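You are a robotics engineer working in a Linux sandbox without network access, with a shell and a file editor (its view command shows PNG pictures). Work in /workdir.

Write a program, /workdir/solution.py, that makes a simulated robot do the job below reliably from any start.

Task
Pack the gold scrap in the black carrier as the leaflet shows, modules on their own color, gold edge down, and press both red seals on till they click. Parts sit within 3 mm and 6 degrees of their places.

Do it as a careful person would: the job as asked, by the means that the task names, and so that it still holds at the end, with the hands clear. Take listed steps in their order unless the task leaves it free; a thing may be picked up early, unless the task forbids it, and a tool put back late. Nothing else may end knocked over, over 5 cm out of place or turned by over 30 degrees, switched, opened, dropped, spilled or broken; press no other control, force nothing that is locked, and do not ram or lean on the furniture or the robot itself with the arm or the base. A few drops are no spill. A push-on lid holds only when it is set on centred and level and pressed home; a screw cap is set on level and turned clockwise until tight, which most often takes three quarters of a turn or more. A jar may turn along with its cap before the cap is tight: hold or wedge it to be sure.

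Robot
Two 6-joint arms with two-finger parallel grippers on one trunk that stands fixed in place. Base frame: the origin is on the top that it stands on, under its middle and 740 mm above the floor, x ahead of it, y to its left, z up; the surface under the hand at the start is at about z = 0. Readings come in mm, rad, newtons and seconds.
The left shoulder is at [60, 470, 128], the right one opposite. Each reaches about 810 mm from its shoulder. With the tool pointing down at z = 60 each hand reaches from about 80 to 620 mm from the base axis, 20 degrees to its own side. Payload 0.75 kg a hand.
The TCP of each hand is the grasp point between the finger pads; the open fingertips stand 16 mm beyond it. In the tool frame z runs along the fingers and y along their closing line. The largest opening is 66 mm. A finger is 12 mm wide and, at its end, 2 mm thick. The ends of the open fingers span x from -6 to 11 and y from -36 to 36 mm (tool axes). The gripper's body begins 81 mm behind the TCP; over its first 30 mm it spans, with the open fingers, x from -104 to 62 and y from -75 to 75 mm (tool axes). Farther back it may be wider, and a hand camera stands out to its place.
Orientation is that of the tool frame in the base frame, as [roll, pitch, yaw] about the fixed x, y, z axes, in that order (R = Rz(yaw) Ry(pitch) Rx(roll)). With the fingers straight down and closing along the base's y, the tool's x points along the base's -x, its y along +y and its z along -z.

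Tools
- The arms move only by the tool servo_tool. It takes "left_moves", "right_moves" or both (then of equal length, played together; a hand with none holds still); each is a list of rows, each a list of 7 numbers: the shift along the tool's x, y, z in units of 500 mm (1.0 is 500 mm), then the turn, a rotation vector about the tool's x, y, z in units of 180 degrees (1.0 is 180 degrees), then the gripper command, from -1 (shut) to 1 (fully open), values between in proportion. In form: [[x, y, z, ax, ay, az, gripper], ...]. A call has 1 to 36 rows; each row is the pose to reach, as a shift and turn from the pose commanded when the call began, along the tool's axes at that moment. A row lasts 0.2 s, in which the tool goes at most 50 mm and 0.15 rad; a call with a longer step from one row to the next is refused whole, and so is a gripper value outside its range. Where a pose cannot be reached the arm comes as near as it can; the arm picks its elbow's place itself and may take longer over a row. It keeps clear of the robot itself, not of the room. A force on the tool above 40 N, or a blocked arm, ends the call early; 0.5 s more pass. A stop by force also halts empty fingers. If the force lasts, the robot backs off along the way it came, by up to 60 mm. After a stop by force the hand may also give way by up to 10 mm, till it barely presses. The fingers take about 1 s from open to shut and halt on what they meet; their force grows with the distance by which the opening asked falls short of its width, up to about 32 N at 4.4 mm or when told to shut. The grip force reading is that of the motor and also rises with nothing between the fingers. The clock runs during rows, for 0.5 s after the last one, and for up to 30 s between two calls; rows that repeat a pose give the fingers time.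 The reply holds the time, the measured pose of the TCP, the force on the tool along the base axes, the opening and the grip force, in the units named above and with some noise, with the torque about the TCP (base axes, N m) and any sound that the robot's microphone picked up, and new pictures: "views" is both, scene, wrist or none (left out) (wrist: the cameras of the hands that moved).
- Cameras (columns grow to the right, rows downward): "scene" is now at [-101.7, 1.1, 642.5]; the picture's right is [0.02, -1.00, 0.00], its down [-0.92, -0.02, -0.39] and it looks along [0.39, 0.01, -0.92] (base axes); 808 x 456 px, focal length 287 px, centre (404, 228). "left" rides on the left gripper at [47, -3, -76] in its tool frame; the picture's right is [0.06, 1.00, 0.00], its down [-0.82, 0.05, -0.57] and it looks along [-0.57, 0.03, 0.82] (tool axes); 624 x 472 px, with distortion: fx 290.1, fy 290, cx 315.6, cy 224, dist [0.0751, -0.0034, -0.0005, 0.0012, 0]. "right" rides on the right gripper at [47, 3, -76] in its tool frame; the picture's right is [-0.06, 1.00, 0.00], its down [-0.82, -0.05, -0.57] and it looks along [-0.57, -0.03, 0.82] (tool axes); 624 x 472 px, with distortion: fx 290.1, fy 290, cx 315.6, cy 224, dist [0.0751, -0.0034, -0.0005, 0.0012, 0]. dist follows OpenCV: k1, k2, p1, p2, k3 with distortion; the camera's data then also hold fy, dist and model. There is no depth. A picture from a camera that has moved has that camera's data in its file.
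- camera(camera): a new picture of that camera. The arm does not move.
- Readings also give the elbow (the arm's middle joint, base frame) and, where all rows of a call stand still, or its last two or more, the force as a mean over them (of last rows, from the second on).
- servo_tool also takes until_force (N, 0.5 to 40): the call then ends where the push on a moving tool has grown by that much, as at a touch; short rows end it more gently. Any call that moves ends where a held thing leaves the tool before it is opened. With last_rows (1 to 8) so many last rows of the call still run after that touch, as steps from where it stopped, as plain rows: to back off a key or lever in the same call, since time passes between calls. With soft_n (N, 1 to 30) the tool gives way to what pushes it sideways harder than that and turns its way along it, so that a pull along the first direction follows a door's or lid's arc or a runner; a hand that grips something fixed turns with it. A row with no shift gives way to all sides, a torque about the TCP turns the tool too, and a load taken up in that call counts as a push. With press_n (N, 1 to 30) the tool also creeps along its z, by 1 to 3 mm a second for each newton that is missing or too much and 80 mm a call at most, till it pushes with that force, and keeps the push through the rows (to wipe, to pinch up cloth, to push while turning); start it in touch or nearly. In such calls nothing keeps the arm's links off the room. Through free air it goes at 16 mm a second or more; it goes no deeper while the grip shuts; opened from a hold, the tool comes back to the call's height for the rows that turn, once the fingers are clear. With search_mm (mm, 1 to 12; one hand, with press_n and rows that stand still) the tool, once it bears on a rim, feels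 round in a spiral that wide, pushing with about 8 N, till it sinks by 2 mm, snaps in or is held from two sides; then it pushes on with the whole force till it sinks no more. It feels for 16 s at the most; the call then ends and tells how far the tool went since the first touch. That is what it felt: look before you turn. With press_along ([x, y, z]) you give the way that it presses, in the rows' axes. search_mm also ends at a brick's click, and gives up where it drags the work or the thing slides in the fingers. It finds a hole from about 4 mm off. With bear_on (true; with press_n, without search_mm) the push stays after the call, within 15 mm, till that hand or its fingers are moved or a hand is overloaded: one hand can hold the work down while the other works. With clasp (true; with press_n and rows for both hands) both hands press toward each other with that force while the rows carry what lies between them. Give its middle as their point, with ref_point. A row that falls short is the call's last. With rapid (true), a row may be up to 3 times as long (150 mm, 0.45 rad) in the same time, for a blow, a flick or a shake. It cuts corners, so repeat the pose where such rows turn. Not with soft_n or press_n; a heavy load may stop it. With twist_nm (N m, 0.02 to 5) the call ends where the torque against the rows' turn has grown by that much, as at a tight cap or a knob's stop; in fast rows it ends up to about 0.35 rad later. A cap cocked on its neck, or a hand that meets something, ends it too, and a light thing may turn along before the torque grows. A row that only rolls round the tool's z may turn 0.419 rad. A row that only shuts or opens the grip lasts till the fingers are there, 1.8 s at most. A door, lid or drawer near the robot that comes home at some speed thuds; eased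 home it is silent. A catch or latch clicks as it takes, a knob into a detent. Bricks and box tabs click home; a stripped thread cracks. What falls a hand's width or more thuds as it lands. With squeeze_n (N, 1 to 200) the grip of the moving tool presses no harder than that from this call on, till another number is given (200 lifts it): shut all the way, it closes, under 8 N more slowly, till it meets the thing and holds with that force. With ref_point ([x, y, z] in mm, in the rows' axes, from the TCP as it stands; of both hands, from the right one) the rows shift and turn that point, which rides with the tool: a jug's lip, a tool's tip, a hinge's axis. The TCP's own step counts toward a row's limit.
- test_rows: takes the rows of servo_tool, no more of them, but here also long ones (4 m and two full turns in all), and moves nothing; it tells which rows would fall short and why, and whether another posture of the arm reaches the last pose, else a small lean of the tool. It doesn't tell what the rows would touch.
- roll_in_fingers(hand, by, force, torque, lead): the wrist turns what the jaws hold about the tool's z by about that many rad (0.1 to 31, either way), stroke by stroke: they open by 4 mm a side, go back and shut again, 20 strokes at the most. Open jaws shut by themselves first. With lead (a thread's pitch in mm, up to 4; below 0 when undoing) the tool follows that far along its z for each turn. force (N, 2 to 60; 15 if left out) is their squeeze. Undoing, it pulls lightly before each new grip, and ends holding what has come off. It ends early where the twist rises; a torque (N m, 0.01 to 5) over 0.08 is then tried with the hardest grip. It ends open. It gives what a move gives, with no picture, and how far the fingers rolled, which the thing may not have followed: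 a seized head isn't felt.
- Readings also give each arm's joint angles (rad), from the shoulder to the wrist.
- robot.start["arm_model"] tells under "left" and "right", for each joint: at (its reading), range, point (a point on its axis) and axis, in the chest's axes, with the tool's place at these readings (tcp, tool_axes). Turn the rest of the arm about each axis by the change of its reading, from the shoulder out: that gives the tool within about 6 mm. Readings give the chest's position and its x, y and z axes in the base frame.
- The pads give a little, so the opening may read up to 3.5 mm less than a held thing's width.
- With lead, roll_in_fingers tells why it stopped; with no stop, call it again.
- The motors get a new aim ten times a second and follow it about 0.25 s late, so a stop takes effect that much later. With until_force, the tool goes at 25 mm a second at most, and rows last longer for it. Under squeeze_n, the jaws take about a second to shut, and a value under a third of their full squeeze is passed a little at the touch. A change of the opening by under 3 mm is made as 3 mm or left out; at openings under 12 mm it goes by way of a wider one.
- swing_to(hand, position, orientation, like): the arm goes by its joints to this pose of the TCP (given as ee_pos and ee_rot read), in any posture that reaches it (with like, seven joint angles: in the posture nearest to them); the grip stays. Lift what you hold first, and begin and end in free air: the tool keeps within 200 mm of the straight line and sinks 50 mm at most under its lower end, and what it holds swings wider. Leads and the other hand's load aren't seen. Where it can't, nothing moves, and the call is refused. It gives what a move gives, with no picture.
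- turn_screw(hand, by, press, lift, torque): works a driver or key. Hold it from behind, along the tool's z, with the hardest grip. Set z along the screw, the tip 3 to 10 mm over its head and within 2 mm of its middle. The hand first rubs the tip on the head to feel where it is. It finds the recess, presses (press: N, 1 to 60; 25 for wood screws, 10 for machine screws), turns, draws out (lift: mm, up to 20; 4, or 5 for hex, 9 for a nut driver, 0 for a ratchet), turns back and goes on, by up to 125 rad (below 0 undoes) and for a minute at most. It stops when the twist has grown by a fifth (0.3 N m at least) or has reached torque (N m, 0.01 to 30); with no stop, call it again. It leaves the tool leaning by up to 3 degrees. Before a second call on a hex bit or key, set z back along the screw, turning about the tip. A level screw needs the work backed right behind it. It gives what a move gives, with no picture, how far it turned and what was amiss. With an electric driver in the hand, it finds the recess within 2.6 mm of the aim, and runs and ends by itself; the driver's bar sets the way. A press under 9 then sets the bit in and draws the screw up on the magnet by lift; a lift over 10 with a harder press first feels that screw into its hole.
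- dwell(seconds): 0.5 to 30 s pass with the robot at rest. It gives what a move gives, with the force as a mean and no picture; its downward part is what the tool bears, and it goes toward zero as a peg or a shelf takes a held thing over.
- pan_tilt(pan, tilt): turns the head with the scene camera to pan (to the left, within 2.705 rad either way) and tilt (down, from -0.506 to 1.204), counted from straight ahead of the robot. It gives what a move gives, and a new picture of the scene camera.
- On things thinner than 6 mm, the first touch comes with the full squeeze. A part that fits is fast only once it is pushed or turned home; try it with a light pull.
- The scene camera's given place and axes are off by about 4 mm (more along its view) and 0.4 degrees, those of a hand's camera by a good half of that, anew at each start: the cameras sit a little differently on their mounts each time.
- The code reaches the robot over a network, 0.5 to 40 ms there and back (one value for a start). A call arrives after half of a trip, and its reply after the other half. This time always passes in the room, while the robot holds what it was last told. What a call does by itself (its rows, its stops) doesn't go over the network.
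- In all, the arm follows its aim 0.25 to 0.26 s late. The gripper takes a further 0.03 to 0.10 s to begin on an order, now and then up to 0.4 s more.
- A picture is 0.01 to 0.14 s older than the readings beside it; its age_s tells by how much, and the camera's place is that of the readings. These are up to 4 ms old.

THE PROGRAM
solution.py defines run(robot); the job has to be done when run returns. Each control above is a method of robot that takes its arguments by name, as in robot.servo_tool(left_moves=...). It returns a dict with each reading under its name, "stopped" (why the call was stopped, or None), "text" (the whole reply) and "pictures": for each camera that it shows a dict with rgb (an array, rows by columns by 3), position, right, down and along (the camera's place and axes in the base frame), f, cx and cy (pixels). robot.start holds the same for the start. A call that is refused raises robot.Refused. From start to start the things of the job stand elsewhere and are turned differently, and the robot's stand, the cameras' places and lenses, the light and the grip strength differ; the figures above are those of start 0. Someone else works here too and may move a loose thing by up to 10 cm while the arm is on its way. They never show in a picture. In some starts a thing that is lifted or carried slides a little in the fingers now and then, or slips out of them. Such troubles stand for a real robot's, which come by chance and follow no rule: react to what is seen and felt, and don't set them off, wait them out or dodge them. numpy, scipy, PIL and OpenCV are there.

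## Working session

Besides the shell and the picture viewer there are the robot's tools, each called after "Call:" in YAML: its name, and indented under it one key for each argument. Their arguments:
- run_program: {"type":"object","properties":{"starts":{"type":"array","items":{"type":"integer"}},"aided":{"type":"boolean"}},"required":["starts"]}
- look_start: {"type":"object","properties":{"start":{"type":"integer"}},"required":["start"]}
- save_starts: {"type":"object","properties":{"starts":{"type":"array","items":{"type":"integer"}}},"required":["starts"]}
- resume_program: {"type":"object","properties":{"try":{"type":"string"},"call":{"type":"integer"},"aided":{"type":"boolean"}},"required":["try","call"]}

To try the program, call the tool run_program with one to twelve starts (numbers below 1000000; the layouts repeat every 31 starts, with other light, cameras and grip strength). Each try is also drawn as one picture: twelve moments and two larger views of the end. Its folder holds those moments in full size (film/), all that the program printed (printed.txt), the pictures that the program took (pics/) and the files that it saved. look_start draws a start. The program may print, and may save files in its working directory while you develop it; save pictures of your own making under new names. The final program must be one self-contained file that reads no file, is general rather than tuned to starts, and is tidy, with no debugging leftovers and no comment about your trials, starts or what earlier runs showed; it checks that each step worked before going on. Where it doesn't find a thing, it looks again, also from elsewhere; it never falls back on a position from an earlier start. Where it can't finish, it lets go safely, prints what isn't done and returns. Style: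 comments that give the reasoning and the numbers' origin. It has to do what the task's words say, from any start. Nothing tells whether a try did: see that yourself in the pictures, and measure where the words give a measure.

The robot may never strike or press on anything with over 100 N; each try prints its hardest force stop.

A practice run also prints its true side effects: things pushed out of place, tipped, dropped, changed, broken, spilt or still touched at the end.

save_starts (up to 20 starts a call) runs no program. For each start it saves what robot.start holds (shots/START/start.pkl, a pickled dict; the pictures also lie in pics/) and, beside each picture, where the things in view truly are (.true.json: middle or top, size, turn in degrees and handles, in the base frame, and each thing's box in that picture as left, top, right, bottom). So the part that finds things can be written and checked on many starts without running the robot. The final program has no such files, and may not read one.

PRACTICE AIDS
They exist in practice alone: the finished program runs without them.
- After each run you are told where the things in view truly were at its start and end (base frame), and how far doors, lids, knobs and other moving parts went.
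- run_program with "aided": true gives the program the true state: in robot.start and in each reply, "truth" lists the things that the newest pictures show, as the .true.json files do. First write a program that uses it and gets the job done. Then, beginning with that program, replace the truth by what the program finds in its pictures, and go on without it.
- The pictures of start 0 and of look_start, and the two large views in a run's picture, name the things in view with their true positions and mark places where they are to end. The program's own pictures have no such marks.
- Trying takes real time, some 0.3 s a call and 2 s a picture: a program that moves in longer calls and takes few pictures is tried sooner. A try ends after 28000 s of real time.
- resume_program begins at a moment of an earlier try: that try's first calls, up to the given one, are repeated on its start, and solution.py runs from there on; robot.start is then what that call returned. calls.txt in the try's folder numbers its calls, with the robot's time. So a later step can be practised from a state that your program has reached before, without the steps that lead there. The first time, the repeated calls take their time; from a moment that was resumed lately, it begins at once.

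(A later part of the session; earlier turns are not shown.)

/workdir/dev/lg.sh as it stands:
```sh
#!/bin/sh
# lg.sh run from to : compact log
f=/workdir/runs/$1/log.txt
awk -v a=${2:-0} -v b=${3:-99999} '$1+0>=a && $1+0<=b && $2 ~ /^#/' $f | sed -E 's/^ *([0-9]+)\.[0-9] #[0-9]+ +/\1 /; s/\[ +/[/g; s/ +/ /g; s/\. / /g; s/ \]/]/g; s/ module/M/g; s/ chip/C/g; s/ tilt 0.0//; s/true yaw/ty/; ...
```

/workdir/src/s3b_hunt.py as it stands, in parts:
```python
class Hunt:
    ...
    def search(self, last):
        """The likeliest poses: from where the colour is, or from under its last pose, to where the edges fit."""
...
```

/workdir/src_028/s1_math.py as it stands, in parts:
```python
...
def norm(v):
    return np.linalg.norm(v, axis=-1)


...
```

```bash
cd /workdir && W=170 dev/lg.sh 032_start118 770 900 | grep -v '  look' | head -120
```

```text
770 grip l 34 -> 33.6 F 0.0
772 grip l 66 -> 65.5 F 0.0
772 look 166 right
772 look 167 left
772 ok carrier0 91/91e2.1s0.4 [286.9 -92.5 -0.1] yaw 172.7 tilt 0.2 ERR [-0.2 2.6 -0.1] ty 173.0 tilt 0
772 FAIL carrier0 0/0e0.0s0.0 0/0e0.0s0.0 [286.9 -92.5 -0.1] yaw 172.7 tilt 0.2 ERR [-0.2 2.6 -0.1] ty 173.0 tilt 0
772 verify lid0 [0 0 8.] yaw 0.0 [<<run_path>.View object at 0x7fc8e7353cf0>, <<run_path>.Vie
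772 ok lid0 36/41e1.7s1.3 [286.9 -92.7 8.8] yaw 172.8 tilt 1.4 ERR [-0.4 2.2 0.8] ty -7.0 tilt 0
772 ok lid0 50/91e1.6s2.3 [285.3 -92.5 8.7] yaw 173.9 tilt 1.8 ERR [-1.4 2.6 0.7] ty -7.0 tilt 0
772 misfit [-1.1 -0.3 0.8] z [-0.6 4 2.3 -2.3] 
772 PACK seal1 [-152 0 13.2] yaw 0.0
772 plan direct 97 0.5
772 take right seal1 G([0 0 8.] z [0 0.17 -0.98] x [0 -0.98 -0.17]) [0 0 1.]
783 look 168 right
783 ok seal1 38/44e2.8s0.7 37/44e2.7s0.6 [502.7 -266.6 0] yaw 0.0 ERR [-1.3 3.4 -0.7] ty -147.0 tilt 0
784 grip r 32 -> 31.9 F 0.0
787 approach r miss [0.13 -1.79 0.78 -4.18 -1.47 -8.48] lead [-5 -10 1 -1 -3 2.] q2 1.48
789 approach r miss [0 -0.52 -0.07 -0.6 -4.28 -0.32] lead [-4 -6 -2 4 -3 -7.] q2 1.49
791 grip r 0 -> 16.9 F 21.4
793 look 169 right
793 ok seal1 20/20e3.1s1.5 20/20e3.1s0.4 [500.8 -266.2 55] yaw 0.6 tilt 2.4 nudge [-1.34 -0.01 -0.98 0.05 -2.05 -0] ERR [-1.1 2.5 1.3] ty -147.0 tilt 1
793 insert right [-152 0 13.2] yaw -90.0
798 look 170 right
798 ok carrier0 33/42e1.4s2.6 33/42e1.4s0.6 [287.4 -92.7 -0.1] yaw 172.6 tilt 0.2 ERR [0.3 2.4 -0.1] ty 173.0 tilt 0
798 ok seal1 20/20e3.0s1.1 20/20e3.0s0.4 [439.4 -113.7 72.4] yaw 82.6 tilt 0.4 nudge [-1.14 -0.04 -1.4 0.08 -1.94 -0.01] ERR [-2.5 3.3 0.7] ty -65.0 tilt 2
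801 approach r miss [0.38 0.04 -1.27 -1.27 2.39 -1.53] lead [-4 -4 -5 5 1 -7.] q2 1.03
801 look 171 right
801 ok carrier0 31/42e1.3s1.0 28/42e1.2s1.0 [287.5 -92.7 -0.1] yaw 172.6 tilt 0.2 ERR [0.4 2.4 -0.1] ty 173.0 tilt 0
801 ok seal1 20/20e2.9s0.6 20/20e2.9s0.3 [440.1 -113.1 34.7] yaw 82.5 tilt 0.2 nudge [-1.04 -0.06 -1.61 0.12 -2.02 -0.01] ERR [-1.9 2.9 0] ty -65.0 tilt 2
804 approach r miss [0.12 0.56 0.93 -1.93 4.35 0.54] lead [-3 -9 -1 5 -1 -8.] q2 1.03
804 look 172 right
804 ok carrier0 31/42e1.3s1.0 25/42e1.2s1.0 [287.5 -92.6 -0.1] yaw 172.6 tilt 0.2 ERR [0.4 2.4 -0.1] ty 173.0 tilt 0
804 ok seal1 19/20e2.8s0.4 19/20e2.8s0.2 [440.5 -112.9 30] yaw 82.6 tilt 0.2 nudge [-1 -0.07 -1.73 0.14 -1.96 -0.01] ERR [-1.5 3.1 0.3] ty -65.0 tilt 2
807 approach r miss [-0.12 0.09 0.37 3.43 2.01 -3.21] lead [-3 -12 6 4 -8 -8.] q2 1.04
807 look 173 right
807 ok carrier0 29/42e1.3s0.8 29/42e1.3s0.9 [287.5 -92.7 -0.1] yaw 172.6 tilt 0.2 ERR [0.4 2.4 -0.1] ty 173.0 tilt 0
807 ok seal1 19/20e2.9s0.3 19/20e2.8s0.2 [439.8 -113.1 29.6] yaw 82.4 tilt 0.2 nudge [-0.97 -0.09 -1.79 0.19 -1.99 -0.01] ERR [-1.2 2.9 0.9] ty -65.0 tilt 2
810 approach r miss [-0.87 0.01 -0.54 0.78 1.7 1.99] lead [-2 -11 5 1 -7 -9.] q2 1.05
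810 look 174 right
810 ok carrier0 24/42e1.2s0.5 28/42e1.2s0.8 [287.5 -92.7 -0.1] yaw 172.6 tilt 0.2 ERR [0.4 2.4 -0.1] ty 173.0 tilt 0
810 ok seal1 20/20e2.8s0.2 20/20e2.8s0.2 [439.4 -113.5 28.8] yaw 82.7 tilt 0.1 nudge [-0.96 -0.1 -1.83 0.23 -2.06 -0.02] ERR [-0.6 2.5 0.1] ty -65.0 tilt 2
813 approach r miss [-0.96 0.23 0.27 -2.96 1.52 1.57] lead [-2 -11 3 1 -6 -8.] q2 1.04
813 look 175 right
813 ok carrier0 30/42e1.3s0.8 28/42e1.2s0.9 [287.5 -92.7 -0.1] yaw 172.6 tilt 0.2 ERR [0.5 2.4 -0.1] ty 173.0 tilt 0
813 ok seal1 19/20e2.8s0.3 19/20e2.8s0.2 [439 -113.2 29.5] yaw 82.6 tilt 0.2 nudge [-0.94 -0.11 -1.88 0.26 -2.21 -0.02] ERR [-1 2.8 0.8] ty -65.0 tilt 2
815 look 176 right
815 ok carrier0 32/42e1.4s0.8 29/42e1.2s0.9 [286.6 -92.6 -0.1] yaw 172.5 tilt 0.2 ERR [-0.5 2.4 -0.1] ty 173.0 tilt 0
815 ok seal1 8/20e0.5s1.3 16/20e2.6s1.1 [436.3 -112.2 14.5] yaw 82.9 tilt 1.5 nudge [-3.44 -0.2 1.31 0.25 -0.42 -0.02] ERR [-2.9 2.8 -2.2] ty -67.0 tilt 7
815 misfit [-0.9 0.1 0.9] z [0.9 0.9 0.9 0.9] F [-1.4, 0.8, 2.2] w 16.8 aim-q [-0.9 0.3 -0.8]
817 look 177 right
817 ok carrier0 33/42e1.4s0.3 33/42e1.4s0.2 [286.8 -92.6 -0.1] yaw 172.5 tilt 0.2 ERR [-1.3 2.5 -0.1] ty 173.0 tilt 0
817 ok seal1 14/20e2.5s0.2 16/20e2.6s0.9 [436 -112.3 12.8] yaw 82.9 tilt 0.3 nudge [-3.48 -0.21 1.34 0.24 -0.63 -0.01] ERR [-3 2.8 -2.9] ty -67.0 tilt 8
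817 misfit [-1.4 0.1 -0.8] z [-0.8 -0.8 -0.8 -0.8] F [-4.2, -2.4, 2.8] w 16.8 aim-q [1.2 -0.2 -0]
818 pressed [-2.27 1.08 -1.62] [-1.8, -1.0, 12.7] 16.8
819 !! servo_tool None ['heard: snap']
819 pressed [-0.52 0.02 -4.16] [2.6, 1.9, 15.1] 16.1
819 release right
821 grip r 32 -> 31.3 F 0.2
824 grip r 66 -> 66.0 F 0.2
824 look 178 right
824 ok carrier0 32/42e1.4s1.1 29/42e1.2s1.0 [288.3 -93.1 -0.1] yaw 172.7 tilt 0.2 ERR [0.2 2 -0.1] ty 173.0 tilt 0
824 verify seal1 [-152 0 13.2] yaw -90.0 [<<run_path>.View object at 0x7fc8e73532f0>]
824 ok seal1 34/42e2.5s1.3 [437.9 -112.2 15.9] yaw 82.5 tilt 3.0 ERR [0.3 2.6 2.2] ty -77.0 tilt 0
824 misfit [-1.1 0.2 2.3] z [2.3 2.3 2.3 2.3] 
824 PACK seal0 [152 0 13.2] yaw 0.0
824 plan direct 110 0.4
824 take left seal0 G([0 0 8.] z [0.16 0.07 -0.98] x [-0.91 -0.38 -0.17]) [0 0 1.]
836 look 179 left
836 ok seal0 32/39e2.7s1.4 32/39e2.7s0.6 [448.6 95.4 -0] yaw -0.1 ERR [-1.4 3.4 -0.7] ty -78.0 tilt 0
837 grip l 32 -> 31.6 F 0.1
840 approach l miss [3.21 1.16 7.84 -2.18 -17.11 -2.59] lead [-2 -20 -5 12 -1 -7.] q2 1.16
842 approach l miss [0.01 -0.99 -0.64 0.48 4.96 3.71] lead [-4 -7 -4 1 -2 -9.] q2 1.16
844 grip l 0 -> 16.9 F 21.7
846 look 180 left
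846 ok seal0 19/24e2.6s0.9 22/24e2.9s1.0 [449.5 97.5 52.5] yaw 0.7 tilt 1.2 nudge [-0.37 0.05 0.92 -0.03 1.16 0] ERR [-0.3 3.5 -1.2] ty -77.0 tilt 0
846 insert left [152 0 13.2] yaw 157.5
846 park right
865 look 181 left
865 ok carrier0 42/42e2.1s0.6 [288 -92.8 -0.1] yaw 172.6 tilt 0.2 ERR [-0.1 2.3 -0.1] ty 173.0 tilt 0
865 ok seal0 21/24e2.7s0.4 21/24e2.4s0.9 [132.6 -75.2 69.9] yaw -30.0 tilt 0.2 nudge [-0.26 0.06 0.85 -0.01 1.4 0] ERR [0.6 1.8 -1.8] ty -108.0 tilt 1
868 approach l miss [0.29 -0.76 0.58 -2.1 0.14 3.45] lead [-4 -11 2 3 -7 -8.] q2 1.03
868 look 182 left
868 ok carrier0 42/42e2.1s0.3 [287.9 -92.8 -0.1] yaw 172.6 tilt 0.2 ERR [-0.2 2.3 -0.1] ty 173.0 tilt 0
868 ok seal0 19/24e2.6s0.5 19/24e2.1s0.9 [137.4 -73.9 35.4] yaw -29.7 tilt 0.4 nudge [-0.2 0.06 0.85 0.01 1.9 -0] ERR [0.5 2.1 -1.3] ty -108.0 tilt 1
871 approach l miss [1.19 0.43 -0.3 -2.71 2.31 -4.76] lead [-5 -13 7 3 -9 -5.] q2 1.06
874 approach l miss [-1.39 0.21 -0.97 1.61 -0.35 -0.66] lead [-6 -10 2 5 -4 -9.] q2 1.06
877 approach l miss [-0.89 0 0.06 1.03 -5.42 1.42] lead [-5 -11 1 4 -4 -8.] q2 1.05
877 look 183 left
877 ok carrier0 42/42e2.1s0.3 [287.9 -92.8 -0.1] yaw 172.6 tilt 0.2 ERR [-0.1 2.3 -0.1] ty 173.0 tilt 0
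877 ok seal0 20/24e2.6s0.3 19/24e2.3s0.8 [136.3 -73 28] yaw -29.8 tilt 0.8 nudge [-0.18 0.07 0.8 0.03 1.67 -0] ERR [0.2 2 -1.7] ty -108.0 tilt 2
879 look 184 left
879 ok carrier0 42/42e2.1s0.5 [287.8 -92.9 -0.1] yaw 172.7 tilt 0.2 ERR [-0.2 2.2 -0.1] ty 173.0 tilt 0
879 ok seal0 20/24e2.6s0.9 17/24e2.0s0.9 [134.4 -75.1 23.5] yaw -29.9 tilt 0.8 nudge [-0.32 0.09 0.69 -0.02 1.63 0] ERR [0.3 2 -1.2] ty -108.0 tilt 2
879 misfit [-2.7 -1.7 10.8] z [10.8 10.8 10.8 10.8] F [-1.1, 1.3, 12.4] w 16.9 aim-q [2.9 1.5 -7.5]
880 TROUBLE the seal does not go down into its place
880 regroup
882 PACK seal0 [152 0 13.2] yaw 0.0
882 plan direct 1 0.1
882 insert left [152 0 13.2] yaw 157.5
884 look 185 left
884 ok carrier0 42/42e2.1s0.4 [287.8 -92.8 -0.1] yaw 172.6 tilt 0.2 ERR [0.7 2.3 -0.1] ty 173.0 tilt 0
884 ok seal0 21/24e2.7s0.3 17/24e2.0s0.8 [139.3 -73.3 60.8] yaw -29.4 tilt 0.7 nudge [-0.33 0.11 0.69 -0.06 1.71 0.01] ERR [0.3 1.6 -0.9] ty -108.0 tilt 2
887 approach l miss [0.68 -1.14 2.65 -5.52 2.21 -5.69] lead [0 -12 -8 0 0 -0.] q2 1.04
887 look 186 left
887 ok carrier0 42/42e2.1s0.3 [287.8 -92.8 -0.1] yaw 172.6 tilt 0.2 ERR [0.7 2.3 -0.1] ty 173.0 tilt 0
887 ok seal0 19/24e2.6s0.4 21/24e2.7s0.8 [137.5 -74.6 37.6] yaw -30.2 tilt 0.6 nudge [-0.33 0.12 0.66 -0.11 1.45 0.01] ERR [0.4 1.5 -1.1] ty -109.0 tilt 2
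890 approach l miss [0.37 -0.53 0.67 -1.43 -5.86 3.84] lead [-2 -9 -4 3 0 -9.] q2 1.05
890 look 187 left
890 ok carrier0 42/42e2.1s0.3 [287.8 -92.8 -0.1] yaw 172.6 tilt 0.2 ERR [0.7 2.3 -0.1] ty 173.0 tilt 0
890 ok seal0 21/24e2.7s0.4 21/25e2.6s0.9 [137.4 -73.8 28.6] yaw -29.7 tilt 0.3 nudge [-0.28 0.13 0.63 -0.13 1.73 0.01] ERR [0.4 2.2 -1.1] ty -108.0 tilt 2
892 look 188 left
892 ok carrier0 42/42e2.1s0.5 [287.8 -92.7 -0.1] yaw 172.6 tilt 0.2 ERR [0.7 2.4 -0.1] ty 173.0 tilt 0
892 ok seal0 22/24e2.8s0.4 19/25e2.1s0.8 [137.1 -72.8 15.4] yaw -29.7 tilt 0.1 nudge [-0.31 0.14 0.65 -0.14 1.93 0.01] ERR [1.1 2.2 -1.3] ty -108.0 tilt 2
892 misfit [0 0.3 2.8] z [2.8 2.8 2.8 2.8] F [0.7, -0.4, 1.1] w 16.9 aim-q [-0.1 -0.4 -0.1]
893 look 189 left
893 ok carrier0 42/42e2.1s0.7 [287.7 -92.4 -0.1] yaw 172.6 tilt 0.2 ERR [0.7 2.7 -0.1] ty 173.0 tilt 0
893 ok seal0 22/24e2.8s0.2 22/24e2.8s0.1 [137.2 -73.3 13.2] yaw -29.8 tilt 0.2 nudge [-0.35 0.15 0.68 -0.15 1.86 0.01] ERR [0.2 1.8 -1.5] ty -108.0 tilt 2
893 misfit [0.2 -0.5 0.6] z [0.6 0.6 0.6 0.6] F [0.8, -0.7, 4.1] w 16.9 aim-q [-0.1 0.2 -1.4]
895 !! servo_tool None ['heard: snap']
895 pressed [0.23 -0.15 -1.05] [0.8, -2.3, 11.5] 16.9
```

```bash
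cd /workdir && python3 - <<'E'
import re,glob,numpy as np
for d in sorted(glob.glob('runs/032*')):
    last=None;out=[];what=''
    for l in open(d+'/log.txt'):
        m=re.search(r'PACK (\D+\d)',l)
        if m: what=m[1]
        m=re.search(r'^ *([\d.]+).*ok +carrier0.*?\[(.*?)\].*ERR \[(.*?)\]',l)
        if m:
            p=np.array(m[2].split(),float)[:2]-np.array(m[3].split(),float)[:2]
            if last is not None and np.linalg.norm(p-last)>2.5: out.append(f"{m[1]} {what} {(p-last).round(0)}")
            last=p
    print(d[-3:],out)
E
W=170 dev/lg.sh 032_start119 365 445 | grep -v -E '  look|carrier0' | head -90
```

```text
112 []
113 []
114 []
115 []
116 []
117 []
118 ['148.4 green module2 [2. 4.]', '266.8 green module0 [2. 3.]', '451.3 blue module0 [1. 3.]']
119 ['305.7 green module1 [-2.  3.]']
120 []
121 []
122 []
123 []
365 approach r miss [-0.32 -1.03 -3.59 -10.08 -2.98 -0.71] lead [8 -29 11 -10 -7 9.] q2 0.71
367 approach r miss [-0.6 -1.02 1.19 -1.1 -2.63 1.46] lead [7 -33 11 -8 -9 8.] q2 0.72
370 approach r miss [0.32 0.13 4.06 8.66 -0.37 -2.81] lead [7 -30 7 -7 -9 8.] q2 0.71
373 approach r miss [-0.24 2.11 7.19 4.9 -2.21 0.51] lead [7 -26 5 -7 -8 6.] q2 0.68
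376 approach r miss [-0.47 -0.15 -3.37 2.86 0.53 -1.05] lead [6 -29 13 -7 -16 10.] q2 0.73
378 approach r miss [0.13 -1.18 -4.25 -2.42 0.47 2.35] lead [6 -28 7 -7 -10 7.] q2 0.73
381 approach r miss [0.17 -0.01 3.27 10.14 -3.25 2.6] lead [6 -26 -1 -7 -4 5.] q2 0.73
381 look 50 left
381 look 51 right
381 ok greenM0 71/90e0.8s0.6 71/90e0.8s0.2 42/74e0.5s2.5 [206 96 37.8] yaw 178.0 tilt 4.1 nudge [0.2 -0.26 0.43 -0.13 -0.07 -0.02] ERR [0 1.9 -0.2] ty 88.0 tilt 4
384 look 52 left
384 look 53 right
384 ok greenM0 64/85e-0.1s0.5 60/84e0.1s0.3 32/74e-1.0s2.6 [201.2 97.3 30.6] yaw 177.8 tilt 4.2 nudge [0.22 -0.25 0.44 -0.1 0.11 -0] ERR [0.1 1.2 -0.5] ty 88.0 tilt 4
384 misfit [-1 2.1 22.6] z [17.7 17.7 27.4 27.5] F [0.0, 0.8, 4.7] w 2.8 aim-q [-0.9 -1.5 -9.9]
387 TROUBLE the greenM does not go down into its place
387 regroup
387 PACK greenM0 [-60 0 8.] yaw 90.0
387 plan direct 1 4.9
387 insert right [-60 0 8.] yaw -90.0
391 look 54 left
391 look 55 right
391 ok greenM0 94/107e2.8s0.8 95/107e2.9s0.6 57/85e1.0s2.5 [203.8 93.9 79.9] yaw 178.1 tilt 3.6 nudge [0.34 -0.33 0.51 -0.11 0.13 0.03] ERR [-0.1 0.9 -0.1] ty 88.0 tilt 4
394 approach r miss [2.77 -0.34 -1.25 -3.09 6.95 0.3] lead [0 -12 -8 0 0 -0.] q2 0.69
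394 look 56 left
394 look 57 right
394 ok greenM0 70/86e0.8s0.6 71/84e1.5s0.2 42/77e-0.4s2.6 [211.3 94.5 39.8] yaw 177.9 tilt 3.3 nudge [0.18 -0.31 0.18 -0.13 0.47 0.05] ERR [0.5 1.6 -0.2] ty 88.0 tilt 4
398 approach r miss [0.48 -1.11 -1.22 -2.54 -0.6 -4.15] lead [7 -15 -4 -7 -1 9.] q2 0.72
401 approach r miss [1.08 -0.98 -6.07 -6.81 0.38 2.29] lead [7 -14 -9 -6 0 6.] q2 0.73
404 approach r miss [0.3 1.4 2.34 3.54 -1.17 -2.58] lead [9 -16 -17 -6 7 6.] q2 0.70
407 approach r miss [-0.63 -0.5 -2.32 -6.3 1.81 1.2] lead [9 -19 -10 -6 3 6.] q2 0.72
409 approach r miss [-1.38 0.85 0.41 -0.15 0.04 0.46] lead [8 -20 -9 -6 2 7.] q2 0.71
412 approach r miss [-0.49 -0.28 1.23 -0.21 0.17 -1.67] lead [7 -22 -5 -7 0 7.] q2 0.72
412 look 58 left
412 look 59 right
412 ok greenM0 64/85e0.5s1.0 64/86e0.4s0.2 43/77e0.1s2.6 [205.4 94.9 35.6] yaw 177.8 tilt 4.2 nudge [0.19 -0.31 0.36 -0.13 0.27 0.08] ERR [0.3 1.9 -0.4] ty 88.0 tilt 4
415 look 60 left
415 look 61 right
415 ok greenM0 67/86e0.1s0.9 48/86e0.2s0.8 33/77e-1.0s2.6 [201.3 97.9 30.8] yaw 177.7 tilt 4.3 nudge [0.26 -0.35 0.56 -0.13 0.56 0.08] ERR [0.2 0.7 -0.3] ty 88.0 tilt 4
415 misfit [-0.9 2.8 22.8] z [17.9 17.8 27.7 27.7] F [0.7, 1.5, 8.4] w 2.8 aim-q [-1 -1.7 -10.1]
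418 TROUBLE the greenM does not go down into its place
418 regroup
418 PACK greenM0 [-60 0 8.] yaw 90.0
418 plan direct 1 5.1
418 insert right [-60 0 8.] yaw -90.0
421 look 62 left
421 look 63 right
421 ok greenM0 92/107e3.2s1.2 92/107e3.2s0.5 40/78e0.1s2.6 [203.3 95.9 75.8] yaw 178.2 tilt 3.9 nudge [0.39 -0.45 0.72 -0.14 0.45 0.09] ERR [0.3 0.9 -0.2] ty 88.0 tilt 4
425 approach r miss [2.37 0.45 -7.66 -15.12 7.88 -5] lead [0 -12 -8 0 0 -0.] q2 0.66
425 look 64 left
425 look 65 right
425 ok greenM0 66/83e0.7s0.7 67/83e0.7s0.1 50/79e-0.9s2.5 [210.9 95.1 33.5] yaw 177.8 tilt 3.7 nudge [0.36 -0.44 0.56 -0.16 0.47 0.1] ERR [-0.1 1.3 -0.5] ty 88.0 tilt 4
429 approach r miss [-0.08 -0.79 -8.5 -6.2 1.54 6.12] lead [6 -32 12 -7 -15 9.] q2 0.73
432 approach r miss [-0.28 -0.2 0.47 -2.12 -3.11 -1.71] lead [7 -34 0 -8 -3 7.] q2 0.71
432 look 66 left
432 look 67 right
432 ok greenM0 66/86e0.6s0.6 66/86e0.6s0.2 41/77e-0.5s2.6 [205.7 95.4 35.3] yaw 177.9 tilt 4.2 nudge [0.43 -0.45 0.7 -0.13 0.51 0.12] ERR [0.6 1.4 -0.7] ty 88.0 tilt 4
435 look 68 left
435 look 69 right
435 ok greenM0 60/75e1.6s0.8 60/74e1.6s0.2 33/70e-0.6s2.6 [202 95.2 20.1] yaw 177.9 tilt 3.9 nudge [0.55 -0.45 0.7 -0.16 0.74 0.12] ERR [0 1.2 0] ty 88.0 tilt 4
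435 misfit [-0.4 0.1 12.1] z [7.6 7.6 16.6 16.6] F [1.7, 6.4, 0.3] w 2.8 aim-q [-2.4 0 0.7]
438 look 70 left
438 look 71 right
438 ok greenM0 41/51e0.3s0.5 42/51e0.4s0.3 42/51e0.4s0.3 [201.6 95.6 9.2] yaw 177.8 tilt 0.8 nudge [0.56 -0.43 0.66 -0.17 0.88 0.12] ERR [0.5 1.4 -0.8] ty 88.0 tilt 1
438 misfit [-0.6 0.4 1.2] z [0.6 0.6 1.8 1.8] F [0.3, -0.3, 0.2] w 2.8 aim-q [1.3 0 -4.8]
438 release right
441 grip r 16 -> 15.8 F 0.0
444 grip r 66 -> 66.0 F 0.1
444 look 72 left
444 look 73 right
444 verify greenM0 [-60 0 8.] yaw -90.0 [<<run_path>.View object at 0x7f4c8dcb6490>, <<run_path>.Vie
444 ok greenM0 57/64e1.1s0.5 [202.1 95.6 7.3] yaw 177.6 tilt 0.5 ERR [0.1 1.5 -0.7] ty 88.0 tilt 0
444 ok greenM0 44/56e1.2s0.5 [202.1 95.6 7.4] yaw 177.7 tilt 0.1 ERR [0.1 1.6 -0.6] ty 88.0 tilt 0
444 misfit [-0.2 0.6 -0.6] z [-0.6 -0.6 -0.6 -0.6] 
444 PACK blueM2 [-40 0 8.] yaw 90.0
444 plan direct 108 1.9
444 take right blueM2 G([-32 0 20.] z [0.17 0 -0.98] x [-0.98 0 -0.17]) [0 0 1.]
444 park left
```

```bash
cd /workdir && for r in $(ls runs | cut -c1-3 | sort -u | tail -16); do echo "run $r: $(ls -d runs/${r}_* | wc -l) starts;" $(cat runs/${r}_*/printed.txt 2>/dev/null | sed -E 's/(green|blue) module/module/; s/(large|small) chip/chip/; s/(left|right) (hand|arm)/hand/' | cut -c1-60 | sort | uniq -c | sort -rn | awk '{$1=$1"x"; printf "%s | ", $0}'); done
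```

```text
run 017: 8 starts; 14x the hand has no free way | 9x the lid sits askew | 5x the module sits askew | 4x the carrier is nowhere to be seen | 3x the carrier is not where it was | 3x gave up on seal | 2x the seal sits askew | 2x the seal has slipped out | 2x the module has slipped out | 1x the hand was stopped: stopped in row 9 (right hand): the hel | 1x the hand was stopped: stopped in row 8 (left hand): the held | 1x the hand was stopped: stopped in row 6 (right hand): the hel | 1x the hand was stopped: stopped in row 5 (right hand): the hel | 1x no click | 1x gave up on module | 1x gave up on lid | 1x gave up on chip | 1x Traceback (most recent call last): | 1x <run_path>.Trouble: the hand has no free way | 1x File "solution.py", line 1772, in g | 1x File "solution.py", line 1718, in work | 1x File "solution.py", line 1040, in park | 1x File "solution.py", line 1035, in travel | 1x ~~~~~~~~~~~~~~^^^^^ | 1x ~~~~~~~~~~~^^^^^^^^^^^^^^^^^^^^^^^^^^^^^^^^^^^^^ | 1x self.travel(arm, arm.park_pose(), yielding=True) | 1x self.cell.park(arm) | 1x raise Trouble(f"the {arm.side} arm has no free way") | 1x r = f(s, *a, **k) |
run 018: 8 starts; 7x Packed and sealed. | 4x the carrier is not where it was | 3x the module does not go down into its place | 3x no hand can bring the seal to its place | 1x the seal is not where it was | 1x the seal has slipped out | 1x the seal does not go down into its place | 1x the module has slipped out | 1x the hand was stopped: stopped in row 6 (right hand): the hel | 1x the hand was stopped: stopped in row 12 (right hand): the he | 1x the bar is not where it was | 1x no hand can bring the module to its place | 1x Not done: seal |
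run 019: 8 starts; 50x the hand was stopped: dropped on purpose | 36x the module has slipped out | 34x no hand can bring the module to its place | 16x the module is not where it was | 14x the chip is nowhere to be seen | 9x the chip has slipped out | 8x the seal has not clicked | 8x the lid does not go down into its place | 7x the seal is nowhere to be seen | 7x no hand can bring the seal to its place | 7x no hand can bring the chip to its place | 7x GAVE UP module | 6x the module is nowhere to be seen | 6x the hand was stopped: stopped in row 11 (left hand): the for | 6x the hand was stopped: stopped in row 10 (left hand): the for | 6x Packed and sealed. | 5x the fingers missed the module | 4x GAVE UP seal | 3x the fingers missed the seal | 3x the chip does not go down into its place | 3x the bar has slipped out | 3x GAVE UP chip | 2x the seal has slipped out | 2x GAVE UP lid | 1x the seal is not where it was | 1x the seal does not go down into its place | 1x the module does not go down into its place | 1x the hand was stopped: stopped in row 9 (left hand): the forc | 1x the hand was stopped: stopped in row 16 (left hand): the for | 1x the hand was stopped: stopped in row 11 (right hand): the fo | 1x the hand does not settle where it should | 1x the carrier is not where it was | 1x the bar is not where it was | 1x Not done: seal, seal | 1x Not done: module, green module, green module, blue module, b |
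run 020: 12 starts; 10x Packed and sealed. | 7x the module does not go down into its place | 7x no hand can bring the seal to its place | 7x no hand can bring the module to its place | 3x the module is not where it was | 1x the seal is not where it was | 1x the seal has slipped out | 1x the module has slipped out | 1x the hand was stopped: stopped in row 16 (right hand): the he | 1x the hand was stopped: stopped in row 13 (right hand): the he | 1x the hand was stopped: stopped in row 11 (left hand): the hel | 1x the hand does not settle where it should | 1x the chip has slipped out | 1x the chip does not go down into its place | 1x the bar is not where it was | 1x Not done: seal, seal | 1x Not done: module, blue module, blue module, blue module, chi |
run 021: 4 starts; 4x Packed and sealed. | 1x the module has slipped out | 1x the module does not go down into its place | 1x the hand was stopped: stopped in row 6 (right hand): the hel |
run 022: 6 starts; 30x the hand was stopped: dropped on purpose: left the tool | 19x the module has slipped out | 8x the chip is nowhere to be seen | 7x the lid is nowhere to be seen | 7x the hand has no free way | 7x the fingers missed the module | 6x the seal is not where it was | 6x the chip has slipped out | 5x Packed and sealed. | 3x the seal has slipped out | 3x the lid has slipped out | 3x GAVE UP seal | 2x the hand was stopped: stopped in row 6 (right hand): the hel | 2x the hand was stopped: stopped in row 11 (left hand): the for | 1x the hand does not settle where it should | 1x the fingers missed the lid | 1x the carrier is not where it was | 1x the bar has slipped out | 1x Not done: module, green module, green module, blue module, b | 1x GAVE UP module | 1x GAVE UP lid |
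run 023: 6 starts; 28x the hand was stopped: dropped on purpose: left the tool | 12x the module has slipped out | 12x the chip is nowhere to be seen | 7x the chip has slipped out | 6x the seal has slipped out | 5x Packed and sealed. | 3x the lid has slipped out | 3x the bar has slipped out | 1x the seal is not where it was | 1x the module does not go down into its place | 1x the hand was stopped: stopped in row 6 (right hand): the hel | 1x the hand was stopped: stopped in row 5 (left hand): the held | 1x the hand was stopped: stopped in row 18 (right hand): the he | 1x the hand was stopped: stopped in row 11 (right hand): the fo | 1x the fingers missed the module | 1x the chip is not where it was | 1x Not done: module, green module, green module, blue module, b |
run 024: 12 starts; 11x Packed and sealed. | 8x the module does not go down into its place | 6x the seal has not clicked | 1x the seal does not go down into its place | 1x the module has slipped out | 1x the lid is not where it was | 1x the hand was stopped: stopped in row 6 (right hand): the hel | 1x the hand does not settle where it should | 1x the chip does not sit right | 1x the carrier is not where it was |
run 025: 1 starts;
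run 026: 1 starts;
run 027: 1 starts;
run 028: 12 starts; 12x Packed and sealed. | 5x the seal has not clicked | 3x the seal does not go down into its place | 3x the module does not go down into its place | 1x the lid has slipped out | 1x the hand was stopped: stopped in row 6 (left hand): the held |
run 029: 1 starts;
run 030: 1 starts;
run 031: 1 starts;
run 032: 12 starts; 12x Packed and sealed. | 5x the module does not go down into its place | 3x the hand does not settle where it should | 1x the seal does not go down into its place | 1x the chip does not go down into its place |
```

```bash
cd /workdir && cat src/s1_math.py src/s2_shapes.py
```

```text
"""Pack the gold scrap: modules, chips, keeper bar, lid and seals, in the leaflet's order.

The arms' readings are off by millimetres and degrees while the seats leave
about 1 mm of play, so nothing is placed by the readings alone.  Edge models of
the things are fitted to every picture, and one Kalman filter estimates both
where the things are and how far each joint's reading is off.

Units are mm, rad and N.  A pose is a 4x4 matrix.
"""
import contextlib
import copy
import functools
import itertools
import re

import cv2
import numpy as np
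from scipy.ndimage import gaussian_filter, gaussian_filter1d, maximum_filter
from scipy.spatial.distance import cdist
from scipy.spatial.transform import Rotation

# ----------------------------------------------------------------------------
# Poses
# ----------------------------------------------------------------------------
EYE = np.eye(4)
UP = np.array([0.0, 0, 1])
DEG = np.pi / 180
CUBE = np.array(list(itertools.product((-1, 1), repeat=3)))


def pose(rot=EYE[:3, :3], pos=(0, 0, 0)):
    T = np.eye(4)
    T[:3, :3], T[:3, 3] = rot, pos
    return T


def shift(x=0.0, y=0.0, z=0.0):
    return pose(pos=(x, y, z))


def turn(axis, angle):
    """A turn about the x (0), y (1) or z (2) axis."""
    T = np.eye(4)
    i, j = (axis + 1) % 3, (axis + 2) % 3
    T[i, i] = T[j, j] = np.cos(angle)
    T[j, i] = np.sin(angle)
    T[i, j] = -T[j, i]
    return T


def inv(T):
    return pose(T[:3, :3].T, -T[:3, :3].T @ T[:3, 3])


def apply(T, points):
    return np.asarray(points, float) @ T[:3, :3].T + T[:3, 3]


def apply_each(poses, points):
    return np.einsum("nij,kj->nki", poses[:, :3, :3], points) + poses[:, None, :3, 3]


def turned_about(rotations, points, places):
    """The poses with these rotations that bring these points to these places."""
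    poses = np.tile(EYE, (len(rotations), 1, 1))
    poses[:, :3, :3], poses[:, :3, 3] = rotations.as_matrix(), places - rotations.apply(np.array(points))
    return poses


def rotvec(T):
    sine = np.array([T[2, 1] - T[1, 2], T[0, 2] - T[2, 0], T[1, 0] - T[0, 1]]) / 2
    angle = np.arctan2(norm(sine), (T[0, 0] + T[1, 1] + T[2, 2] - 1) / 2)
    return sine / np.sinc(angle / np.pi) if angle < 3 else Rotation.from_matrix(T[:3, :3]).as_rotvec()


def nudged(T, d):
    """T shifted by d[:3] and turned by d[3:] about its own origin, both in its parent's axes."""
    return pose(cv2.Rodrigues(np.array(d[3:], float))[0] @ T[:3, :3], T[:3, 3] + d[:3])


def gap(A, B):
    """The nudge that takes B to A."""
    return np.r_[A[:3, 3] - B[:3, 3], rotvec(A[:3, :3] @ B[:3, :3].T)]


def raised(T, height):
    return shift(z=height) @ T


def flattened(T):
    """T set level on the table."""
    return shift(*T[:2, 3]) @ turn(2, np.arctan2(T[1, 0], T[0, 0]))


def norm(v):
    return np.linalg.norm(v, axis=-1)


def unit(v):
    return v / (norm(v)[..., None] + 1e-12)


def in_parts(function, items, size):
    """function(items), worked out part by part to save memory."""
    return np.concatenate([function(items[i:i + size]) for i in range(0, len(items), size)])


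# ----------------------------------------------------------------------------
# Arm kinematics (link lengths and joint ranges as robot.start["arm_model"] gives them)
# ----------------------------------------------------------------------------
DOWN = turn(1, np.pi)               # fingers down, hand camera on the robot's side
UPPER_ARM = np.array([60.0, 0, 300])
FOREARM, HAND = 300.0, 199.74
JOINT_MIN = np.array([-3.0, -1.75, 0.45, -3.0, 0.25, -3.0])  # elbow and wrist are kept off
JOINT_MAX = np.array([3.0, 1.18, 3.05, 3.0, 2.15, 3.0])      # their singular, straight poses


def forward(shoulder, q):
    upper = turn(2, q[0]) @ turn(1, q[1])
    fore = upper @ shift(*UPPER_ARM) @ turn(1, q[2]) @ shift(z=FOREARM)
    return shift(*shoulder) @ fore @ turn(2, q[3]) @ turn(1, q[4]) @ turn(2, q[5]) @ shift(z=HAND)


def inverse(shoulder, T):
    """Elbow-up joint angles for a tool pose; out of reach, those of the stretched arm."""
    wrist = T[:3, 3] - T[:3, 2] * HAND - shoulder
    upper, bend = norm(UPPER_ARM), np.arctan2(UPPER_ARM[0], UPPER_ARM[2])
    elbow = np.arccos(np.clip((wrist @ wrist - upper ** 2 - FOREARM ** 2) / (2 * upper * FOREARM), -1, 1))
    q0 = np.arctan2(wrist[1], wrist[0])
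    q1 = (np.arctan2(norm(wrist[:2]), wrist[2]) - bend
          - np.arctan2(FOREARM * np.sin(elbow), upper + FOREARM * np.cos(elbow)))
    q2 = elbow + bend
    M = (turn(2, q0) @ turn(1, q1 + q2))[:3, :3].T @ T[:3, :3]
    return np.array([q0, q1, q2, np.arctan2(M[1, 2], M[0, 2]), np.arccos(np.clip(M[2, 2], -1, 1)),
                     np.arctan2(M[2, 1], -M[2, 0])])


# ----------------------------------------------------------------------------
# What the things look like (sizes measured in close-up pictures)
# ----------------------------------------------------------------------------
# A tint weighs log(R), log(G), log(B) so that it falls across a thing's edge, from inside to
# outside.  Weights that sum to zero do not respond to shading or to shadows.
DARK = np.array([-1, -1, -1]) / 3
LIGHT = -DARK
GREEN = np.array([-0.8, 1.0, -0.2])
BLUE = np.array([-0.8, -0.2, 1.0])
PURPLE = np.array([0.8, -1.4, 0.6])
GOLD = np.array([0.7, 0.3, -1.0])
GREY = np.array([-0.5, 0.2, 0.9])
PINK = np.array([0.8, -1.0, 0.2])
RED = np.array([1.0, -1.0, 0.0])
WHITE = np.array([-0.4, 0.0, 1.2])


def rectangle(x, y, half_x, half_y):
    return np.array([x, y]) + np.array([[1, -1], [1, 1], [-1, 1], [-1, -1]]) * [half_x, half_y]


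def circle(x, y, radius, sides=24):
    a = 2 * np.pi * np.arange(sides) / sides
    return np.array([x, y]) + radius / np.cos(np.pi / sides) ** 0.5 * np.c_[np.cos(a), np.sin(a)]


def rounded(z0, z1, radius, bottom=True):
    """The (inset, height) profile of a side whose edges are rounded off."""
    a = np.linspace(0, np.pi / 2, 4)
    low = [(radius * (1 - s), z0 + radius * (1 - c)) for s, c in zip(np.sin(a), np.cos(a))]
    high = [(radius * (1 - c), z1 - radius * (1 - s)) for s, c in zip(np.sin(a), np.cos(a))]
    return (low if bottom else [(0, z0)]) + high


class Shape:
    """Solid boxes, which hide and obstruct, and sample points along the edges that show."""

    def __init__(self, colour=None, anchor=(0, 0, 0), blob=0, extent=0, period=360, spread=0.1, contrast=0.3):
        # For searches: a patch of this colour, about blob wide, lies round the anchor.  The outline
        # reaches extent from there, repeats after period degrees and stands out by contrast.
        self.colour, self.anchor, self.blob, self.extent = colour, np.array(anchor, float), blob, extent
        self.period, self.spread, self.contrast = period, np.array([spread, spread, 0.3]), contrast
        self.boxes = np.zeros((0, 6))      # middle and half size
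        self.samples = np.zeros((0, 19))   # point, tangent, both faces' normals, outward, tint, line
        self.core, self.core_colours = self.anchor[None], [colour]      # points in its most telling part
        self.lines = 0

    def box(self, x, y, half_x, half_y, z0, z1):
        self.boxes = np.vstack([self.boxes, [x, y, (z0 + z1) / 2, half_x, half_y, (z1 - z0) / 2]])

    def edge(self, a, b, normal_1, normal_2, out, tint, step, frame=EYE):
        """An edge shows where just one of its two faces is turned to the camera."""
        a, b = np.array(a, float), np.array(b, float)
        count = max(1, int(round(norm(b - a) / step)))
        points = a + ((np.arange(count) + 1) / (count + 1))[:, None] * (b - a)
        axes = np.array([unit(b - a), normal_1, normal_2, unit(np.array(out, float))]) @ frame[:3, :3].T
        rest = np.tile(np.r_[axes.ravel(), tint, self.lines], (count, 1))
        self.samples = np.vstack([self.samples, np.c_[apply(frame, points), rest]])

    def prism(self, corners, profile, tint, step=3.0, frame=EYE):
        """The outline of a convex body; with a profile of one point, of a flat patch."""
        profile = np.array(profile, float)
        rise = np.diff(profile, axis=0)
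        slopes = np.vstack([[0, -1], unit(np.c_[rise[:, 1], rise[:, 0]]), [0, 1]])
        along = unit(np.roll(corners, -1, 0) - corners)
        sides = np.c_[along[:, 1], -along[:, 0]]
        for i, side in enumerate(sides):
            a, b = corners[i], corners[(i + 1) % len(corners)]
            for (inset, z), below, above in zip(profile, slopes, slopes[1:]):
                n1, n2 = np.r_[side * below[0], below[1]], np.r_[side * above[0], above[1]]
                self.edge(np.r_[a - inset * side, z], np.r_[b - inset * side, z], n1, n2,
                          n1 + n2 + 1e-3 * np.r_[side, 0], tint, step, frame)
            if profile[-1, 1] - profile[0, 1] > 6 and (len(corners) > 4 or len(profile) == 2):
                n1, n2 = np.r_[sides[i - 1], 0], np.r_[side, 0]
                self.edge(np.r_[a, profile[0, 1]], np.r_[a, profile[-1, 1]], n1, n2, n1 + n2, tint, step, frame)
            self.lines += len(corners) == 4 or i % 6 == 5

    def patch(self, corners, z, tint, step=3.0, frame=EYE):
        self.prism(corners, [(0, z)], tint, step, frame)

    def surface(self, step=5.0):
        """Points all over the solid boxes, for clearance checks."""
        parts = []
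        for box in self.boxes:
            axes = [np.linspace(-1, 1, int(np.ceil(2 * h / step)) + 1) for h in box[3:]]
            grid = np.stack(np.meshgrid(*axes), -1).reshape(-1, 3)
            parts.append(box[:3] + grid[abs(grid).max(1) == 1] * box[3:])
        return np.vstack(parts)


# The carrier's frame: the origin under its middle, x toward the chips.
FLOOR = 8.0
SLOT_X = -100.0 + 20 * np.arange(6)     # three green stripes, then three blue ones
SLOT_TOP = 26.0
PAD_X = {"large chip": 48.0, "small chip": 99.0}
PAD_Y, PAD_TOP, GUIDE_TOP = 38.0, 13.45, 19.0
CHIP_HALF = {"large chip": 24.5, "small chip": 17.5}
BAR_X, HOLE_X, POST_TOP = -50.0, 63.0, 52.0
STUD_X, STUD_TOP, SEAL_SEAT = 152.0, 24.5, 13.2
MODULES = ("green module", "blue module")
MODULE_HALF, MODULE_HEIGHT, PITCH = 66.6, 30.0, 15.75    # its eight packages are PITCH apart
PINS, PLATE_TOP = 3.3, 7.1              # heights on a chip
BAR_HEIGHT, SEAL_HEIGHT, SEAL_RADIUS = 15.6, 17.0, 8.85
LID_TOP, HANDLE_TOP, TAB_TOP = 56.0, 74.0, 4.0
RACK_Y, RACK_FLOOR = -65.0 + 26 * np.arange(6), 8.0
PEDESTAL_TOP = 16.0                     # the chips wait on foam blocks
LEAFLET_LEAN = 30 * DEG
TABLE_X, TABLE_Y = (-80, 720), 720      # as far as either arm can work
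TABLE_MIDDLE = np.array([320.0, 0, 0])


# Each shape's colour, used to seed searches, is (log R/G, log B/G, log brightness) less the table's.
def carrier_shape():
    s = Shape((-0.10, 0.21, -0.76), (0, 0, FLOOR), 250, 190, 360, 0.06)
    s.box(0, 0, 168, 84, 0, FLOOR)
    s.prism(rectangle(0, 0, 168, 84), rounded(0, FLOOR, 2.0), DARK, 6)
    for i, x in enumerate(SLOT_X):
        s.patch(rectangle(x, 0, 6.05, 50), FLOOR, GREEN if i < 3 else BLUE, 4)
    for side in (-1, 1):
        s.box(BAR_X, side * 63.5, 62, 7.5, FLOOR, SLOT_TOP)
        s.box(BAR_X + side * HOLE_X, 0, 3, 3, FLOOR, POST_TOP)
        s.box(side * STUD_X, 0, 4, 4, FLOOR, STUD_TOP)
        for kind, tint in (("large chip", PURPLE), ("small chip", LIGHT)):
            x, half = PAD_X[kind], CHIP_HALF[kind]
            s.box(x, side * PAD_Y, half - 6, half - 6, FLOOR, PAD_TOP)
            s.patch(rectangle(x, side * PAD_Y, half - 6, half - 6), PAD_TOP, tint)
            for cx, cy in rectangle(x, side * PAD_Y, half - 1.25, half - 1.25):
                s.box(cx, cy, 4.75, 4.75, FLOOR, GUIDE_TOP)
    return s


def rack_shape():
    """The wooden rack with its modules in it."""
    s = Shape((0.05, -0.02, -0.7), (0, 0, RACK_FLOOR), 150, 105, 180, 0.1)
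    s.box(0, 0, 72, 79, 0, RACK_FLOOR)
    s.prism(rectangle(0, 0, 72, 79), [(0, 0), (0, RACK_FLOOR)], DARK, 8)
    for side in (-1, 1):
        s.box(side * 55, 0, 6, 79, RACK_FLOOR, 20)
    for y in RACK_Y:
        s.prism(rectangle(0, y, MODULE_HALF, 1.3), [(0, RACK_FLOOR), (0, RACK_FLOOR + MODULE_HEIGHT)], DARK, 8)
    return s


def module_shape(tint, colour):
    s = Shape(colour, (0, 0, MODULE_HEIGHT), 18, 67, 180, 0.22, 0.4)
    s.box(0, 0, MODULE_HALF, 0.65, 0, MODULE_HEIGHT)
    s.box(0, 0, MODULE_HALF - 6, 1.9, 8, 21)
    s.core = np.array([(x, 0, z) for x in np.linspace(-61, 61, 7) for z in (15, 26)])
    lit = (tint + LIGHT) / 2
    for end in (-1, 1):     # from above, only the rim's ends tell where along its length it is
        s.edge((end * MODULE_HALF, -0.6, MODULE_HEIGHT), (end * MODULE_HALF, 0.6, MODULE_HEIGHT),
               (-end * 0.5, 0, 0.87), (0, 0, 0), (end, 0, 0), tint, 0.4)
        s.lines += 1
    for side in (-1, 1):
        for end in (-1, 1):
            a, b = (0, side * 0.65, MODULE_HEIGHT), (end * MODULE_HALF, side * 0.65, MODULE_HEIGHT)
            s.edge(a, b, UP, (0, side, 0), (0, side, 0), tint, 4)
            s.edge(a, b, -UP, (0, side, 0), (0, side, 0), lit, 6)
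            s.lines += 1

        def mark(start, end, depth, out, tint, step):
            # The glossy face mirrors its surroundings when seen more than 60 degrees off its normal.
            s.edge((start[0], side * depth, start[1]), (end[0], side * depth, end[1]),
                   (0, side * 0.87, -0.5), (0, 0, 0), out, tint, step)

        for end in (-1, 1):
            mark((end * MODULE_HALF, 6), (end * MODULE_HALF, MODULE_HEIGHT), 0, (end, 0, 0), tint, 3)
            s.lines += 1
        mark((-64, 5.1), (64, 5.1), 0.7, UP, GOLD, 6)
        s.lines += 1
        for x in PITCH * np.arange(-3.5, 4):    # the black packages
            mark((x - 5.5, 21), (x + 5.5, 21), 0.65, -UP, lit, 11)
            mark((x - 5.5, 8), (x - 5.5, 21), 1.3, (1, 0, 0), lit, 13)
            mark((x + 5.5, 8), (x + 5.5, 21), 1.3, (-1, 0, 0), lit, 13)
        s.lines += 1
    return s


def chip_shape(half, tint, profile):
    s = Shape((0.13, -0.29, -0.40), (0, 0, 8), half, 1.4 * half, 90, 0.08, 0.2)
    s.box(0, 0, half, half, PINS, PLATE_TOP)
    s.box(0, 0, half - 2, half - 2, 0, PINS)
    s.prism(rectangle(0, 0, half, half), profile, tint)
    s.prism(rectangle(0, 0, 0.547 * half, 0.547 * half), [(0, PLATE_TOP), (0, 8)], GOLD, 2.5)
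    s.core = np.c_[np.vstack([[0, 0], rectangle(0, 0, 0.4 * half, 0.4 * half)]), np.full(5, 6)]
    s.core_colours += [(0.09, -0.26, 0.05), (-0.08, -0.12, 0.5)]        # gold mirrors the lamps, up to a white glint
    pins = rectangle(0, 0, half - 2, half - 2)      # a plain gold block, which shows only from below
    for a, b in zip(pins, np.roll(pins, -1, 0)):
        s.edge(np.r_[a, 0], np.r_[b, 0], np.r_[-0.2 * unit(a + b), -1], (0, 0, 0), np.r_[a + b, 0], GOLD, 3)
        s.lines += 1
    return s


def bar_shape():
    s = Shape((0.52, 0.34, -0.40), (0, 0, BAR_HEIGHT), 100, 70, 180, 0.2)
    s.box(0, 0, 70, 7.9, 0, BAR_HEIGHT)
    s.prism(rectangle(0, 0, 70, 7.9), [(0, 0), (0, BAR_HEIGHT)], PINK)
    s.core = np.linspace((-66, 0, 8), (66, 0, 8), 9)
    for side in (-1, 1):
        s.patch(circle(side * HOLE_X, 0, 3.75, 12), BAR_HEIGHT, DARK)
    return s


def lid_shape(tabs):
    """The handle, the clear shell's top edges and the black tabs, which do not show against the carrier."""
    s = Shape((-0.04, 0.10, -0.35), (0, 0, LID_TOP), 170, 170, 180, 0.05)
    s.box(0, 0, 130, 76, 0, LID_TOP)
    s.box(0, 0, 35, 9, LID_TOP, HANDLE_TOP)
    s.prism(rectangle(0, 0, 34.7, 8.9), rounded(LID_TOP - 1.5, HANDLE_TOP, 3.0), DARK)
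    s.core, s.core_colours = np.linspace((-30, 0, 65), (30, 0, 65), 5), [(-0.10, 0.20, -0.9)]
    corners = np.c_[rectangle(0, 0, 126.7, 75.4), np.full(4, LID_TOP - 0.3)]
    for a, b in zip(corners, np.roll(corners, 1, 0)):
        side = unit((a + b) * (1, 1, 0))
        s.edge(a, b, side, UP, side + UP, DARK, 14)
        s.lines += 1
    for side in (-1, 1):
        s.box(side * 148, 0, 18, 16, 0, TAB_TOP)
        if tabs:
            s.prism(rectangle(side * 148, 0, 18, 16.1), [(0, 0), (0, TAB_TOP)], DARK)
    return s


def seal_shape():
    """A cap as high as it is wide: only the groove under its top tells which way it lies."""
    s = Shape((1.13, 0.07, -0.74), (0, 0, 0.7 * SEAL_HEIGHT), 20, 15, 1, 0.3, 0.7)
    s.box(0, 0, SEAL_RADIUS - 1, SEAL_RADIUS - 1, 0, SEAL_HEIGHT)
    rim = circle(0, 0, SEAL_RADIUS)
    s.prism(rim, [(0, 0), (0, SEAL_HEIGHT - 0.7), (0.7, SEAL_HEIGHT)], RED, 2.5)
    for a, b in zip(rim, np.roll(rim, -1, 0)):
        s.edge(np.r_[a, 12.9], np.r_[b, 12.9], np.r_[unit(a + b), 0], (0, 0, 0), UP, LIGHT, 2.5)
    s.lines += 1
    bore = circle(0, 0, 4.2, 12)
    for a, b in zip(bore, np.roll(bore, -1, 0)):
        s.edge(np.r_[a, 0], np.r_[b, 0], -UP, (0, 0, 0), np.r_[a + b, 0], DARK, 2)
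    s.core = np.array([(0, 0, 4), (0, 0, 13)])
    return s


def leaflet_shape():
    """A board that leans back; the origin is the middle of its front edge on the table."""
    s = Shape((-0.06, 0.13, 0.06), (15, 0, 30), 400, 230, 150, 0.05, 0.15)
    for z in range(0, 265, 15):
        front = (z + 5) * np.tan(LEAFLET_LEAN)
        s.box((front + 195) / 2, 0, (195 - front) / 2, 211, z, z + 15)
    face = turn(1, LEAFLET_LEAN - np.pi / 2)
    for side in (-1, 1):
        s.edge((0, side * 210, 0), (160, side * 210, 0), (0, 0, 1), (0, 0, -1), (0, side, 0), WHITE, 5, face)
        s.lines += 1
    s.edge((0, -210, 0), (0, 210, 0), (0, 0, 1), (0, 0, -1), (-1, 0, 0), WHITE, 10, face)
    return s


# One finger's outline as the hand camera sees it, in the tool frame with y from the finger's pad.
FINGER = np.array([[18.29, 24.11, -34.79], [7.95, 2.0, 16.0], [7.95, -0.05, 16.0], [-1.7, -0.1, 16.0],
                   [-28.52, 7.43, -57.33]])
TIP = np.array([3.0, 0, 16])            # the middle between the fingertips
OPEN = 66.0


def fingers_shape():
    """The open fingers' sharp edges: they tell how the hand camera really sits on its mount."""
    s = Shape()
    for side in (-1, 1):
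        for a, b, out in (((16.8, 20.96, -27.5), (8.77, 3.72, 12.5), (1, 0, 1)),
                          ((7.9, -0.01, 16.0), (2.6, -0.08, 15.95), (0, -1, 0)),
                          ((-3.64, 0.46, 10.5), (-25.95, 6.71, -50.3), (0, -1, 0))):
            a, b = (np.array([a, b]) + (0, OPEN / 2, 0)) * (1, side, 1)
            s.edge(a, b, (0, 0, 1), (0, 0, -1), np.multiply(out, (1, side, 1)), DARK, norm(b - a) / 20)
            s.lines += 1
    return s


SHAPES = {"carrier": carrier_shape(),
          "green module": module_shape(GREEN, (-0.55, -0.20, -0.9)),
          "blue module": module_shape(BLUE, (-0.35, 0.55, -0.8)),
          "large chip": chip_shape(CHIP_HALF["large chip"], PURPLE, [(0, PINS), (0, PLATE_TOP)]),
          "small chip": chip_shape(CHIP_HALF["small chip"], GREY, [(0, PLATE_TOP)]),    # its sides look black
          "bar": bar_shape(), "lid": lid_shape(True), "lid over carrier": lid_shape(False), "seal": seal_shape(),
          "rack": rack_shape(), "leaflet": leaflet_shape(), "fingers": fingers_shape()}
```

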